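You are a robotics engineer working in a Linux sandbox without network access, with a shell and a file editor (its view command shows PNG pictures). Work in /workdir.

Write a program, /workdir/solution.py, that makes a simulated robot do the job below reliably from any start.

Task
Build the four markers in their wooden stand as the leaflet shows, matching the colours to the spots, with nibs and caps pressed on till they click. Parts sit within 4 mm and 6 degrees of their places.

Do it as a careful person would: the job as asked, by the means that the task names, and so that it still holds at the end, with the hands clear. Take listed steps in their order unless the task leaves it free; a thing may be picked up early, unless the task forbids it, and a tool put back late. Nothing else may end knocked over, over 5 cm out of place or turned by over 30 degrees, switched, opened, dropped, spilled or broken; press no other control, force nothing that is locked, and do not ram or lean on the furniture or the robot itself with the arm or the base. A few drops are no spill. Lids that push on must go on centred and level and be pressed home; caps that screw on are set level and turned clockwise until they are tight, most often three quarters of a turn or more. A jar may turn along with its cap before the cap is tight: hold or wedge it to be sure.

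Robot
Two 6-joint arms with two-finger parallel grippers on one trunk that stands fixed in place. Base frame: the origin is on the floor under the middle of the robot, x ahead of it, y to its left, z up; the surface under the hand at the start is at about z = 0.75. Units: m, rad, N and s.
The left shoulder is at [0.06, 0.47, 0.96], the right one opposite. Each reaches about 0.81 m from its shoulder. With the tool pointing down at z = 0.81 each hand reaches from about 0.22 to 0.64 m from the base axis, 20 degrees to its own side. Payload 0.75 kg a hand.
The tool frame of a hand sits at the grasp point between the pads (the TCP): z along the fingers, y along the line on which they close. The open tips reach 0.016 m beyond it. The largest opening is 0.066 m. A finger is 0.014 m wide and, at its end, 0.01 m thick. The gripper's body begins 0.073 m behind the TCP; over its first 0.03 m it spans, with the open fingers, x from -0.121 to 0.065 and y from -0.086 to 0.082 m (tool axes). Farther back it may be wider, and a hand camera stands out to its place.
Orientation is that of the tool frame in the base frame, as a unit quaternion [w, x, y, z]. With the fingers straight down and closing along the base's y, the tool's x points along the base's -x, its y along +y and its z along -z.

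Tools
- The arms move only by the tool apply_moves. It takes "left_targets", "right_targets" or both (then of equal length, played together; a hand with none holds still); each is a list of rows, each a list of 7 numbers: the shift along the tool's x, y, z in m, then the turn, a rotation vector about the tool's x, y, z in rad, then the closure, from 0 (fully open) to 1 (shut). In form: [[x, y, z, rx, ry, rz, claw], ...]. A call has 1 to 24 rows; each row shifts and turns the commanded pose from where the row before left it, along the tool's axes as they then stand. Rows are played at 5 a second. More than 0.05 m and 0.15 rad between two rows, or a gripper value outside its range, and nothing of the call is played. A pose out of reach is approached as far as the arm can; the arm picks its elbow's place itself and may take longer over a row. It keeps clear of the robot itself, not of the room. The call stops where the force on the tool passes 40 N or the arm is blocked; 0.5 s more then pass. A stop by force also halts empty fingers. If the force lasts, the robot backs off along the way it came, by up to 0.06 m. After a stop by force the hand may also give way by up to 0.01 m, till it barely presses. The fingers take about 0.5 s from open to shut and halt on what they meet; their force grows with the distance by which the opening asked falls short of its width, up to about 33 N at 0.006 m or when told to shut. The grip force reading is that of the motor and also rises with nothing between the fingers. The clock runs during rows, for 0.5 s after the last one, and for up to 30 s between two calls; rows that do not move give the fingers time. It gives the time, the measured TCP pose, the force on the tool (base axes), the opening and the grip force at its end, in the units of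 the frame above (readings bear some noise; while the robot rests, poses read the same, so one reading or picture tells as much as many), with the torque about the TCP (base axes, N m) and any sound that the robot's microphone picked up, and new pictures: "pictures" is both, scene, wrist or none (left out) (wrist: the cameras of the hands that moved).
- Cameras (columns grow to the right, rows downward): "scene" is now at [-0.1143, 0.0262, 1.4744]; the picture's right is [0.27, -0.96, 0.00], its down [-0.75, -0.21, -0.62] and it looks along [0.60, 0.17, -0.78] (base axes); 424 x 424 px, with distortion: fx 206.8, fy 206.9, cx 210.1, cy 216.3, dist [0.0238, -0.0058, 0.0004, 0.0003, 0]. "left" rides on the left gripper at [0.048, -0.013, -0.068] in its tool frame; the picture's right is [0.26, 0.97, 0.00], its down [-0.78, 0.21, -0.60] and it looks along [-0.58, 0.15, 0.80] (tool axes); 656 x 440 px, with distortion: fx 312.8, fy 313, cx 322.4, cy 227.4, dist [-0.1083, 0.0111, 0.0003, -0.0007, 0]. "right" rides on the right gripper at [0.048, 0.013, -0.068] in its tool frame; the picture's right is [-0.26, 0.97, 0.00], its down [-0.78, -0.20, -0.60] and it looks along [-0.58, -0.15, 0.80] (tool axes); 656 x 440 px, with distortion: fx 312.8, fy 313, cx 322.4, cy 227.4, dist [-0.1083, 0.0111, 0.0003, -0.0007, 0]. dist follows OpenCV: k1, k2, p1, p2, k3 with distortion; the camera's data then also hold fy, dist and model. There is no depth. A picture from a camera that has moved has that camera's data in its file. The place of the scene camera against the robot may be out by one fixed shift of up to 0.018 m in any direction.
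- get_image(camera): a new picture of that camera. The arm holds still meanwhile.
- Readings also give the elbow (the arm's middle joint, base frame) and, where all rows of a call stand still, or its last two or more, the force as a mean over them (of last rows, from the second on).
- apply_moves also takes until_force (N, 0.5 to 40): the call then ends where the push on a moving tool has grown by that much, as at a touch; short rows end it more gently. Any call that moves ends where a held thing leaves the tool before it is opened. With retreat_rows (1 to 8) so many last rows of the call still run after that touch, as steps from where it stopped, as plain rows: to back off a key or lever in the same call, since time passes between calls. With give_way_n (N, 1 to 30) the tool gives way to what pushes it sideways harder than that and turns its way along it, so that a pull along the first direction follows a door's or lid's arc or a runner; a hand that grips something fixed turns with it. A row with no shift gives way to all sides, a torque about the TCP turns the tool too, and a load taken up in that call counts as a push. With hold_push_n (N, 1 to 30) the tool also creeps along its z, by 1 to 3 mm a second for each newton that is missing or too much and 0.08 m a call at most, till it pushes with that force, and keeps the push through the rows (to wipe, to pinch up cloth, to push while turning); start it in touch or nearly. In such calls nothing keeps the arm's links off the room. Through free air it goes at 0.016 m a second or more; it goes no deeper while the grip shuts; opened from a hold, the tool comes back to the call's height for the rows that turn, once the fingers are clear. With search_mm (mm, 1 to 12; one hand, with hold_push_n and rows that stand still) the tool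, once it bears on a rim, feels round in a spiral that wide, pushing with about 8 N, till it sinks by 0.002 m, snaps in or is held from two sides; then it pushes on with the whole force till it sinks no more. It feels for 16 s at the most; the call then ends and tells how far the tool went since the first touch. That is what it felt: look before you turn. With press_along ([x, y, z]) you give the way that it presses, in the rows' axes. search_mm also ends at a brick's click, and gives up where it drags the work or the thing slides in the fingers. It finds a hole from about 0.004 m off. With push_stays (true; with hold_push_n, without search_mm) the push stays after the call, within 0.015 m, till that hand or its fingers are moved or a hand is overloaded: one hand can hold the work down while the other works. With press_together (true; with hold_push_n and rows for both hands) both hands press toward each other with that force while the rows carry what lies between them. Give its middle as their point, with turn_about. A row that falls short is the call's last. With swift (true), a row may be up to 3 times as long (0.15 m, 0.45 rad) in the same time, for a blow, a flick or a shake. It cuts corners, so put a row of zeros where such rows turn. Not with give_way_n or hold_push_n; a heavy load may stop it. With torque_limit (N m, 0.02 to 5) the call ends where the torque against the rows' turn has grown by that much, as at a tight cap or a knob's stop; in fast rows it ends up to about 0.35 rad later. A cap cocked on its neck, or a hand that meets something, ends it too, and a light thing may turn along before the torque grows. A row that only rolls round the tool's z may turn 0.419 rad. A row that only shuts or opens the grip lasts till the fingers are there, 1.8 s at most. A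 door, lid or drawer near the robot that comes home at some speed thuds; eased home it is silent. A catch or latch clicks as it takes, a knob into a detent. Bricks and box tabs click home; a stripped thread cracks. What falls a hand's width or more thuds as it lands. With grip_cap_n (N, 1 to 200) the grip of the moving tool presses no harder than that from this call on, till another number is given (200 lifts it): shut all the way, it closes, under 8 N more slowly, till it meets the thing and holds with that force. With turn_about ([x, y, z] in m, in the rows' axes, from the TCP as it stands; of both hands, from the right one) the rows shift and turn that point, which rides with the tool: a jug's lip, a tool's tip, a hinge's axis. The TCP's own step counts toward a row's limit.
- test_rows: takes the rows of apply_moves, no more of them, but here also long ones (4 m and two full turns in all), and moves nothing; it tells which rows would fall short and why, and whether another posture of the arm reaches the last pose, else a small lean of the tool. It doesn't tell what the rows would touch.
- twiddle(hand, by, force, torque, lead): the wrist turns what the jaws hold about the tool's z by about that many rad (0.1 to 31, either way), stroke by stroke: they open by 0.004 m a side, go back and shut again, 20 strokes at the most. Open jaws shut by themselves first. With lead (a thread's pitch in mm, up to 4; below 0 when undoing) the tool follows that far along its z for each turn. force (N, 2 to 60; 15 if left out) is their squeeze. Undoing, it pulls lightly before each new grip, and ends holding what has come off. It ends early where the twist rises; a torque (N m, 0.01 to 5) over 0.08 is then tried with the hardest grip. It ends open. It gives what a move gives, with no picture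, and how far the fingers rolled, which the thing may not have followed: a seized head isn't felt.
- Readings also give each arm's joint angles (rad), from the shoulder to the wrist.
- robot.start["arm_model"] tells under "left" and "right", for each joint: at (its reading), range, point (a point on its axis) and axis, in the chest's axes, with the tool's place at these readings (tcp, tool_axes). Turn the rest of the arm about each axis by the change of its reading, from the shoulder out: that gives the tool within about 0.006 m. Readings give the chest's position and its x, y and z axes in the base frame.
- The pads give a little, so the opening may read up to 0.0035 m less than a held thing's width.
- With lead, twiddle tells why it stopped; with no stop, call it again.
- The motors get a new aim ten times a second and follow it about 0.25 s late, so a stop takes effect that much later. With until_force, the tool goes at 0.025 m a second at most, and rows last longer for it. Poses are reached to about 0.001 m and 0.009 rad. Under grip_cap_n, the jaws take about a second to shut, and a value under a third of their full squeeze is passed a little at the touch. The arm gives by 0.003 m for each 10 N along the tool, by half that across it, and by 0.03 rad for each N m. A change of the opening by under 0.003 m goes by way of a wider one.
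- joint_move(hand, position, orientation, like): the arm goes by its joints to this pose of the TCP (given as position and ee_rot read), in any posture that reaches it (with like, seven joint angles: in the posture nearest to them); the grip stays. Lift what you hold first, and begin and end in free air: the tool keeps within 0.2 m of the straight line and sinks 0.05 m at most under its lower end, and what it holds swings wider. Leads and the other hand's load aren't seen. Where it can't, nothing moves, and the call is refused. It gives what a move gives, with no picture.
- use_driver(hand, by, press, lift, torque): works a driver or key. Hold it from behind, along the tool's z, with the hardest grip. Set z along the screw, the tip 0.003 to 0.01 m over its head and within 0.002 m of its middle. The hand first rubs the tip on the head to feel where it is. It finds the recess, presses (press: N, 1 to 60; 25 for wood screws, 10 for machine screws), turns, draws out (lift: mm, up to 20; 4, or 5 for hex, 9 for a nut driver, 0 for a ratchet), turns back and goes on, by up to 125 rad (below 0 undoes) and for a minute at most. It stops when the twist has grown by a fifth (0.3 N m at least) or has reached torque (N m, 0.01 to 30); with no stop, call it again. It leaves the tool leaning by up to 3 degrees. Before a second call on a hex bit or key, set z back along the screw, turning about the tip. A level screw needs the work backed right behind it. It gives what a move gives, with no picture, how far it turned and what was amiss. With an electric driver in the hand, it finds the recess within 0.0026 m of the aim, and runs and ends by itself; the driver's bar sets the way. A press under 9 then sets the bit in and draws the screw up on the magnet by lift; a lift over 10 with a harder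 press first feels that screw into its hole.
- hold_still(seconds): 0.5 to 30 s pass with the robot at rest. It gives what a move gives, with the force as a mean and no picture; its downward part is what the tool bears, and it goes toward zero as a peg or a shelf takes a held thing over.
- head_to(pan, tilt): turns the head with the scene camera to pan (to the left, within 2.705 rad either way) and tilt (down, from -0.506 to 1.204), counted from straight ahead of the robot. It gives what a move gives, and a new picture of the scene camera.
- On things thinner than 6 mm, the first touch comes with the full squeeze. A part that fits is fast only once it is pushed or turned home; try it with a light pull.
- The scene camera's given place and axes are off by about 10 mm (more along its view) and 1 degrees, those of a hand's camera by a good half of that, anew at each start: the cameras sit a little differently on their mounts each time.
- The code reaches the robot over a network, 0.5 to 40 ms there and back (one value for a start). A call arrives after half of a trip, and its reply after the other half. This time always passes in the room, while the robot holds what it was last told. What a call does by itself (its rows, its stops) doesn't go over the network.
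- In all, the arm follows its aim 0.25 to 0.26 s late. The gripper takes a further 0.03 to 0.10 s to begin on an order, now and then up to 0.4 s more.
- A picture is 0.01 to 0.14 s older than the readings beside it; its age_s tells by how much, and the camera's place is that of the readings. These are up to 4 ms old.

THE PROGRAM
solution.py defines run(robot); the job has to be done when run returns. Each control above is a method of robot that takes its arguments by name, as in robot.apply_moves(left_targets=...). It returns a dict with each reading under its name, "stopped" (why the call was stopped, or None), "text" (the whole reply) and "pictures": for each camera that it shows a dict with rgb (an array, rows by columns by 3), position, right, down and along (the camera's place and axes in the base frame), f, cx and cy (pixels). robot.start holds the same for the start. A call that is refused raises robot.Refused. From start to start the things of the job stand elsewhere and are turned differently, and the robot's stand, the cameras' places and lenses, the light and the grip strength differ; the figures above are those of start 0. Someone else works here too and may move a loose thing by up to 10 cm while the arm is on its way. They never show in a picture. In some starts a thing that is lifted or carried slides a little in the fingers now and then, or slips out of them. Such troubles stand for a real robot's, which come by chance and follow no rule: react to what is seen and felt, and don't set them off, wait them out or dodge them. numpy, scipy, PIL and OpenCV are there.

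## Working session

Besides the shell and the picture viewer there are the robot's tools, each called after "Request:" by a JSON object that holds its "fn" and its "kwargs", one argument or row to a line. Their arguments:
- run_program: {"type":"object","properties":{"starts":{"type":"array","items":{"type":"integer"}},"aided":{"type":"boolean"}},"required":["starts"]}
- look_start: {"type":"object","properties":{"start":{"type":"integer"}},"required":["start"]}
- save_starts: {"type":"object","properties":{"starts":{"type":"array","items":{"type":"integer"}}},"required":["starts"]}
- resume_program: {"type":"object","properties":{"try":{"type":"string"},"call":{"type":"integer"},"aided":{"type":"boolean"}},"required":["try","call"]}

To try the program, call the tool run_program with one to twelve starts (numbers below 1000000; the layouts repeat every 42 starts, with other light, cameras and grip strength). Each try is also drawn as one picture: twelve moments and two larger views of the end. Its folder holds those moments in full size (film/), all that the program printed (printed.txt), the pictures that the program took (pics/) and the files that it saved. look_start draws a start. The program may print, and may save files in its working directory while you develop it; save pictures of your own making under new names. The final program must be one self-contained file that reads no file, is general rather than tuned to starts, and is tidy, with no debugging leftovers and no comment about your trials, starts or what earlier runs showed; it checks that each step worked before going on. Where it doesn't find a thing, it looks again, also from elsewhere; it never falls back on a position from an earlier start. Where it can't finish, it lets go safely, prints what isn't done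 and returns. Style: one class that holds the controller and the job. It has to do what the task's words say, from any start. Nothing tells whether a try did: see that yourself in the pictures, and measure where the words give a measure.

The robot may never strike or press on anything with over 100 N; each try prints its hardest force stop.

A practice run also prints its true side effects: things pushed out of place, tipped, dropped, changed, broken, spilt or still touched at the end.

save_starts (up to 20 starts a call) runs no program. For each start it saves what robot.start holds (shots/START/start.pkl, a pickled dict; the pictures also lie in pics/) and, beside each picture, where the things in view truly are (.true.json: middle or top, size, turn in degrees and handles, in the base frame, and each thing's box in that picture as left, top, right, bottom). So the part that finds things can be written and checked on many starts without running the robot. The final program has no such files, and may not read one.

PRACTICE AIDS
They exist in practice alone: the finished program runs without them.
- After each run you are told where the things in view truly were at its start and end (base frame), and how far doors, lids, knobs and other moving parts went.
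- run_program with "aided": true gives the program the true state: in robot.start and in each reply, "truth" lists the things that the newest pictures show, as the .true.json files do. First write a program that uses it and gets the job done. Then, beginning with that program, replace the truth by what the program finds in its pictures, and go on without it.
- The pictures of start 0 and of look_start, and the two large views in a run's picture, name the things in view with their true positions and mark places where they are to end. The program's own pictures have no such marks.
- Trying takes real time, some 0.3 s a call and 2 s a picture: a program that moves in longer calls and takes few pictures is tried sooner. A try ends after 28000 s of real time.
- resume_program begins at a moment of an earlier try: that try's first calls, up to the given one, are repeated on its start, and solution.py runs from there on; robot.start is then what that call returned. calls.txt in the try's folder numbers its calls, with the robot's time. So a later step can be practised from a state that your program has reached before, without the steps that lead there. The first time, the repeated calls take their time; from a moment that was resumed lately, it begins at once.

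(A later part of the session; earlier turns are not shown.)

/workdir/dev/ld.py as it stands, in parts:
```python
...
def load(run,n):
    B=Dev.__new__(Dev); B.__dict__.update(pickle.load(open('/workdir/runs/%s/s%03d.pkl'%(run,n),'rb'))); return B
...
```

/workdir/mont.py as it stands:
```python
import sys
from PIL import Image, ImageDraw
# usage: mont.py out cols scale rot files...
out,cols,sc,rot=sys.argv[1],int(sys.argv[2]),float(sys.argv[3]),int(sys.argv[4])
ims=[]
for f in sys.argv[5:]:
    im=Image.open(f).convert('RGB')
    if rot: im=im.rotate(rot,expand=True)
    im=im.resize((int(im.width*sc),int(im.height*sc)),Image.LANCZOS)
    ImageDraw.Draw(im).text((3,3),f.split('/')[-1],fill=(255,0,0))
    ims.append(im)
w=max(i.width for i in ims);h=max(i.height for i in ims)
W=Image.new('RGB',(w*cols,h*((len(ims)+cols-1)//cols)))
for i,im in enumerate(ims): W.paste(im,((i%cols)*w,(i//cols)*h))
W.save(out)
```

Request:
{"fn": "resume_program", "kwargs": {
  "try": "016_start0",
  "call": 211,
  "aided": true
}}

```text
start 0: the program ran to its end; ended at 429 s after 67 calls; force stops 0; side effects: refill green cap is still touched; refill green cap does not stay where it was left; picture: runs/017_start0/film.png
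truly, at the start (base frame, m): marker stand middle [0.46, 0.142, 0.768], turned 144.0 degrees; orange marker barrel middle [0.462, 0.368, 0.775], turned -89.0 degrees; orange ink cartridge middle [0.52, -0.055, 0.802], turned -90.0 degrees; purple marker barrel middle [0.462, 0.473, 0.775], turned -87.0 degrees; purple ink cartridge middle [0.52, -0.155, 0.802], turned -90.0 degrees; green marker barrel middle [0.46, 0.325, 0.775], turned -86.0 degrees; green ink cartridge middle [0.52, -0.005, 0.802], turned -90.0 degrees; blue marker barrel middle [0.464, 0.409, 0.775], turned -87.0 degrees; blue ink cartridge middle [0.52, -0.105, 0.802], turned -90.0 degrees; marker nib middle [0.46, -0.005, 0.797], turned -90.0 degrees; orange round cap middle [0.4, -0.155, 0.789], turned -90.0 degrees; marker nib middle [0.46, -0.055, 0.797], turned -90.0 degrees; purple round cap middle [0.4, -0.105, 0.789], turned -90.0 degrees; marker nib middle [0.46, -0.105, 0.797], turned -90.0 degrees; green round cap middle [0.4, -0.055, 0.789], turned -90.0 degrees; marker nib middle [0.46, -0.155, 0.797], turned -90.0 degrees
truly, at the end (base frame, m): marker stand middle [0.466, 0.138, 0.768], turned 144.0 degrees; orange marker barrel middle [0.527, 0.085, 0.802], turned -126.0 degrees; purple marker barrel middle [0.484, 0.116, 0.802], turned -127.0 degrees; purple ink cartridge middle [0.52, -0.155, 0.802], turned -90.0 degrees; green marker barrel middle [0.44, 0.148, 0.802], turned -126.0 degrees; blue marker barrel middle [0.397, 0.18, 0.802], turned -126.0 degrees; blue ink cartridge middle [0.52, -0.105, 0.802], turned -90.0 degrees; marker nib middle [0.46, -0.005, 0.797], turned -90.0 degrees; orange round cap middle [0.4, -0.155, 0.789], turned -90.0 degrees; marker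 nib middle [0.441, 0.148, 0.865], turned -125.0 degrees; purple round cap middle [0.4, -0.105, 0.789], turned -90.0 degrees; marker nib middle [0.46, -0.105, 0.797], turned -90.0 degrees; green round cap middle [0.446, 0.14, 0.91], turned -66.0 degrees; marker nib middle [0.46, -0.155, 0.797], turned -90.0 degrees; blue round cap middle [0.4, -0.005, 0.789], turned -90.0 degrees; marker leaflet middle [0.717, 0.123, 0.883], turned -99.0 degrees
heard: snap']
   cmd -3.0 is 0.1 [-7.2, 3.5, 8.3] [0.04, 0.3, -0.25] w19.5
   cmd -4.5 is -0.4 [-4.8, 1.9, 8.2] [0.01, 0.24, -0.17] w19.5
   cmd -6.0 is -0.8 [2.5, -1.5, 10.7] [0.17, 0.39, -0.29] w19.5
   cmd -7.5 is -0.7 [0.2, 0.3, 11.9] [0.18, 0.33, -0.21] w19.5
   cmd -9.0 is -0.4 [-0.9, 1.2, 13.1] [0.2, 0.43, -0.24] w19.5
   cmd -10.5 is -0.3 [-1.9, 0.8, 15.1] [0.13, 0.2, -0.06] w19.5
   cmd -12.0 is -0.3 [1.6, 2.5, 15.7] [0.26, 0.33, -0.23] w19.5
   cmd -13.5 is -0.4 [-3.2, 4.2, 16.7] [0.27, 0.37, -0.26] w19.5
   cmd -15.0 is -0.5 [-4.0, 4.3, 16.2] [0.16, 0.4, -0.27] w19.5
   cmd -16.5 is -0.4 [-4.6, 5.9, 18.9] [0.12, 0.46, -0.23] w19.5
   cmd -18.0 is -0.6 [2.5, 2.9, 21.8] [0.28, 0.49, -0.35] w19.5
   cmd -19.5 is -0.7 [-12.7, 7.3, 19.4] [0.06, 0.12, 0.1] w19.6
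   cmd -21.0 is -0.3 [-11.3, 8.2, 20.1] [0.08, 0.18, 0.1] w19.6
   cmd -22.5 is -1.3 [-14.0, 9.9, 22.3] [0.14, 0.25, 0.04] w19.6
   cmd -24.0 is -1.0 [-13.4, 8.1, 23.0] [0.16, 0.4, -0.04] w19.7
   cmd -25.5 is -1.5 [-4.7, 6.4, 24.3] [0.33, 0.48, -0.31] w19.7
 #253 look l jump[0.1 0.6 0.9] miss ['nib'] nib e[-1.7 4.9 -0.5] z88 t3 sh0.27 stan e[-1.8 4.9 -0.0] z0 t0
 #255 look l jump[-0.1 0.4 -1.0] miss [] nib e[-1.7 4.3 -0.5] z88 t5 sh0.56 stan e[-1.6 4.7 -0.0] z0 t0
 #258 look l jump[0.6 -0.4 -0.2] miss [] nib e[-2.3 1.7 -1.2] z88 t0 sh0.73 stan e[-1.4 4.5 -0.0] z0 t0
saved 258
PICK grcap left tilt 25 h 25 drop 0.0 merit 1.93 t=404
 #264 look l jump[-0.1 -0.5 0.9] miss [] grcap e[-0.7 2.9 0.3] z20 t0 sh0.84 stan e[-1.3 4.6 -0.0] z0 t0
 #266 look l jump[-0.3 0.6 -1.0] miss [] grcap e[-0.6 2.9 0.3] z20 t0 sh0.8 stan e[-1.3 4.6 -0.0] z0 t0
 #270 look l jump[0.3 -0.2 0.6] miss [] grcap e[-0.6 3.6 0.4] z47 t0 sh0.69 stan e[-1.3 4.7 -0.0] z0 t0
saved 270
INSERT
 #274 look l jump[-0.0 0.6 0.3] miss ['grbarr'] grcap e[-1.8 4.0 1.0] z153 t3 sh0.65 stan e[-1.4 4.1 -0.0] z0 t0
 #276 look l jump[-0.6 -0.1 -0.5] miss ['grbarr'] grcap e[-1.8 4.3 1.2] z148 t2 sh0.66 stan e[-1.4 4.0 -0.0] z0 t0
Traceback (most recent call last):
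  File "solution.py", line 1206, in run
    try: main(B)
         ~~~~^^^
  File "solution.py", line 1229, in main
    B.pick(part,plan); B.insert(part,plan); part.home=hole
                       ~~~~~~~~^^^^^^^^^^^
  File "solution.py", line 1193, in insert
    return super().insert(part, plan)
           ~~~~~~~~~~~~~~^^^^^^^^^^^^
  File "solution.py", line 1072, in insert
    raise Setback("the part did not go in")
<run_path>.Setback: the part did not go in

t=430 calls=278 cpu=14
```

```bash
cd /workdir; head -19 runs/017_start0/printed.txt | cut -c1-170; python mont.py /tmp/m.png 2 .5 0 runs/017_start0/o2{27,29,53,76}.jpg 2>&1 | tail -1; ls runs/017_start0/*.jpg | tr '\n' ' ' | sed 's/runs.017_start0.//g'; python - <<'E'
import pickle
L=pickle.load(open('runs/017_start0/log.pkl','rb'))
for n,name,k,m in L:
    if 'heard' in m.get('text',''): print(m.keys()); print(repr(m['text'][-200:]))
E
```

```text
saved 211
PICK nib left tilt 45 h 23 drop 0.0 merit 0.48 t=0
 #218 look l jump[-0.1 0.5 -1.6] miss [] nib e[-0.8 3.1 0.3] z20 t0 sh0.71 stan e[-1.7 3.8 -0.1] z0 t0
 #220 look l jump[1.0 0.2 0.5] miss [] nib e[-0.9 3.2 0.3] z20 t0 sh0.54 stan e[-1.7 4.0 -0.1] z0 t0
 #224 look l jump[-0.5 -0.1 -0.2] miss [] nib e[-0.5 4.0 0.7] z45 t0 sh0.62 stan e[-1.7 4.0 -0.1] z0 t0
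saved 224
INSERT
 #228 look l jump[0.7 -0.3 0.2] miss [] nib e[-0.4 3.7 -0.2] z121 t1 sh0.55 stan e[-2.1 4.2 -0.0] z0 t0
 #230 look l jump[-0.2 -0.1 -0.5] miss [] nib e[-1.0 4.3 0.6] z117 t2 sh0.56 stan e[-2.1 4.3 -0.0] z0 t0
   cmd 1.5 is 2.6 [1.1, -1.1, 4.1] [0.1, 0.24, -0.25] w19.5
   cmd 0.0 is 0.8 [3.2, -1.2, 5.1] [0.03, 0.27, -0.23] w19.5
   cmd -1.5 is 0.8 [-3.8, 2.8, 6.9] [-0.01, 0.27, -0.16] w19.5
   #237 None ['heard: snap']
   cmd -3.0 is 0.1 [-7.2, 3.5, 8.3] [0.04, 0.3, -0.25] w19.5
   cmd -4.5 is -0.4 [-4.8, 1.9, 8.2] [0.01, 0.24, -0.17] w19.5
   cmd -6.0 is -0.8 [2.5, -1.5, 10.7] [0.17, 0.39, -0.29] w19.5
   cmd -7.5 is -0.7 [0.2, 0.3, 11.9] [0.18, 0.33, -0.21] w19.5
   cmd -9.0 is -0.4 [-0.9, 1.2, 13.1] [0.2, 0.43, -0.24] w19.5
   cmd -10.5 is -0.3 [-1.9, 0.8, 15.1] [0.13, 0.2, -0.06] w19.5
FileNotFoundError: [Errno 2] No such file or directory: 'runs/017_start0/o227.jpg'
o218.jpg o220.jpg o224.jpg o228.jpg o230.jpg o253.jpg o255.jpg o258.jpg o264.jpg o266.jpg o270.jpg o274.jpg o276.jpg dict_keys(['stopped', 'text', 't', 'left_position', 'left_ee_rot', 'left_force', 'left_mean force', 'left_ft_torque', 'left_width', 'left_grasp_force', 'left_joint angles', 'left_elbow', 'right_position', 'right_ee_rot', 'right_force', 'right_mean force', 'right_ft_torque', 'right_width', 'right_grasp_force', 'right_joint angles', 'right_elbow', "left joints allow a turn about the tool's z of", 'chest position', 'chest axes', 'head pan, tilt', 'heard', 'truth'])
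" turn about the tool's z of: [1.047, -5.061]\nchest position: [-0.0004, 0.0004, 0.9607]\nchest axes: [[1.0, 0.0, 0.0001], [0.0, 1.0, 0.0], [-0.0001, 0.0, 1.0]]\nhead pan, tilt: [0.276, 0.897]\nheard: snap"
```

```bash
cd /workdir; python mont.py /tmp/m.png 2 .5 0 runs/017_start0/o2{30,53,58,76}.jpg; python - <<'E'
import pickle
L=pickle.load(open('runs/017_start0/log.pkl','rb'))
for n,name,k,m in L[-5:]+L[18:28]:
    print(n,name,m.get('left_force'),m.get('left_mean force'),[(t['name'],t['centre'],t['tilt']) for t in m.get('truth',[]) if t['centre'][2]>.8 and t['centre'][1]>.13 and t['centre'][1]<.16 and 'ink' not in t['name']])
E
```

```text
274 get_image None None [('green marker barrel', [0.44, 0.149, 0.802], 0), ('marker nib', [0.44, 0.149, 0.865], 0), ('green round cap', [0.445, 0.141, 0.922], 3)]
275 apply_moves [2.9, -1.3, 5.1] [2.76, -2.74, 5.15] [('green marker barrel', [0.44, 0.149, 0.802], 0), ('marker nib', [0.44, 0.149, 0.865], 0), ('green round cap', [0.445, 0.141, 0.917], 2)]
276 get_image None None [('green marker barrel', [0.44, 0.149, 0.802], 0), ('marker nib', [0.44, 0.149, 0.865], 0), ('green round cap', [0.445, 0.141, 0.917], 2)]
277 apply_moves [1.4, -1.9, 5.0] [1.79, -1.96, 6.09] [('green marker barrel', [0.44, 0.149, 0.802], 0), ('marker nib', [0.44, 0.149, 0.865], 0), ('green round cap', [0.445, 0.141, 0.913], 2)]
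278 apply_moves [3.3, -2.4, 10.1] [3.43, -3.12, 11.0] [('green marker barrel', [0.44, 0.148, 0.802], 1), ('marker nib', [0.441, 0.148, 0.865], 1), ('green round cap', [0.446, 0.14, 0.91], 1)]
230 get_image None None [('green marker barrel', [0.439, 0.149, 0.802], 0), ('marker nib', [0.439, 0.149, 0.894], 2)]
231 apply_moves [4.1, -0.6, 4.7] [4.55, -1.21, 4.65] [('green marker barrel', [0.439, 0.149, 0.802], 0), ('marker nib', [0.438, 0.148, 0.891], 1)]
232 apply_moves [-1.1, -0.4, 3.5] [-2.1, 1.09, 3.79] [('green marker barrel', [0.439, 0.149, 0.802], 0), ('marker nib', [0.437, 0.15, 0.88], 1)]
233 apply_moves [1.4, 0.0, 4.7] [0.99, -0.26, 3.85] [('green marker barrel', [0.439, 0.149, 0.802], 0), ('marker nib', [0.439, 0.149, 0.868], 1)]
234 apply_moves [1.1, -1.1, 4.1] [1.22, -0.09, 3.9] [('green marker barrel', [0.439, 0.149, 0.802], 0), ('marker nib', [0.438, 0.149, 0.868], 1)]
235 apply_moves [3.2, -1.2, 5.1] [3.49, -1.68, 5.21] [('green marker barrel', [0.439, 0.149, 0.802], 0), ('marker nib', [0.439, 0.148, 0.866], 1)]
236 apply_moves [-3.8, 2.8, 6.9] [-4.39, 2.51, 6.86] [('green marker barrel', [0.439, 0.149, 0.802], 0), ('marker nib', [0.439, 0.149, 0.866], 1)]
237 apply_moves [-7.2, 3.5, 8.3] [-7.19, 3.79, 8.25] [('green marker barrel', [0.439, 0.149, 0.802], 1), ('marker nib', [0.439, 0.148, 0.865], 1)]
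238 apply_moves [-4.8, 1.9, 8.2] [-4.74, 2.29, 8.42] [('green marker barrel', [0.439, 0.149, 0.802], 1), ('marker nib', [0.439, 0.148, 0.865], 1)]
239 apply_moves [2.5, -1.5, 10.7] [3.42, -0.4, 10.77] [('green marker barrel', [0.439, 0.149, 0.802], 1), ('marker nib', [0.439, 0.148, 0.865], 1)]
```

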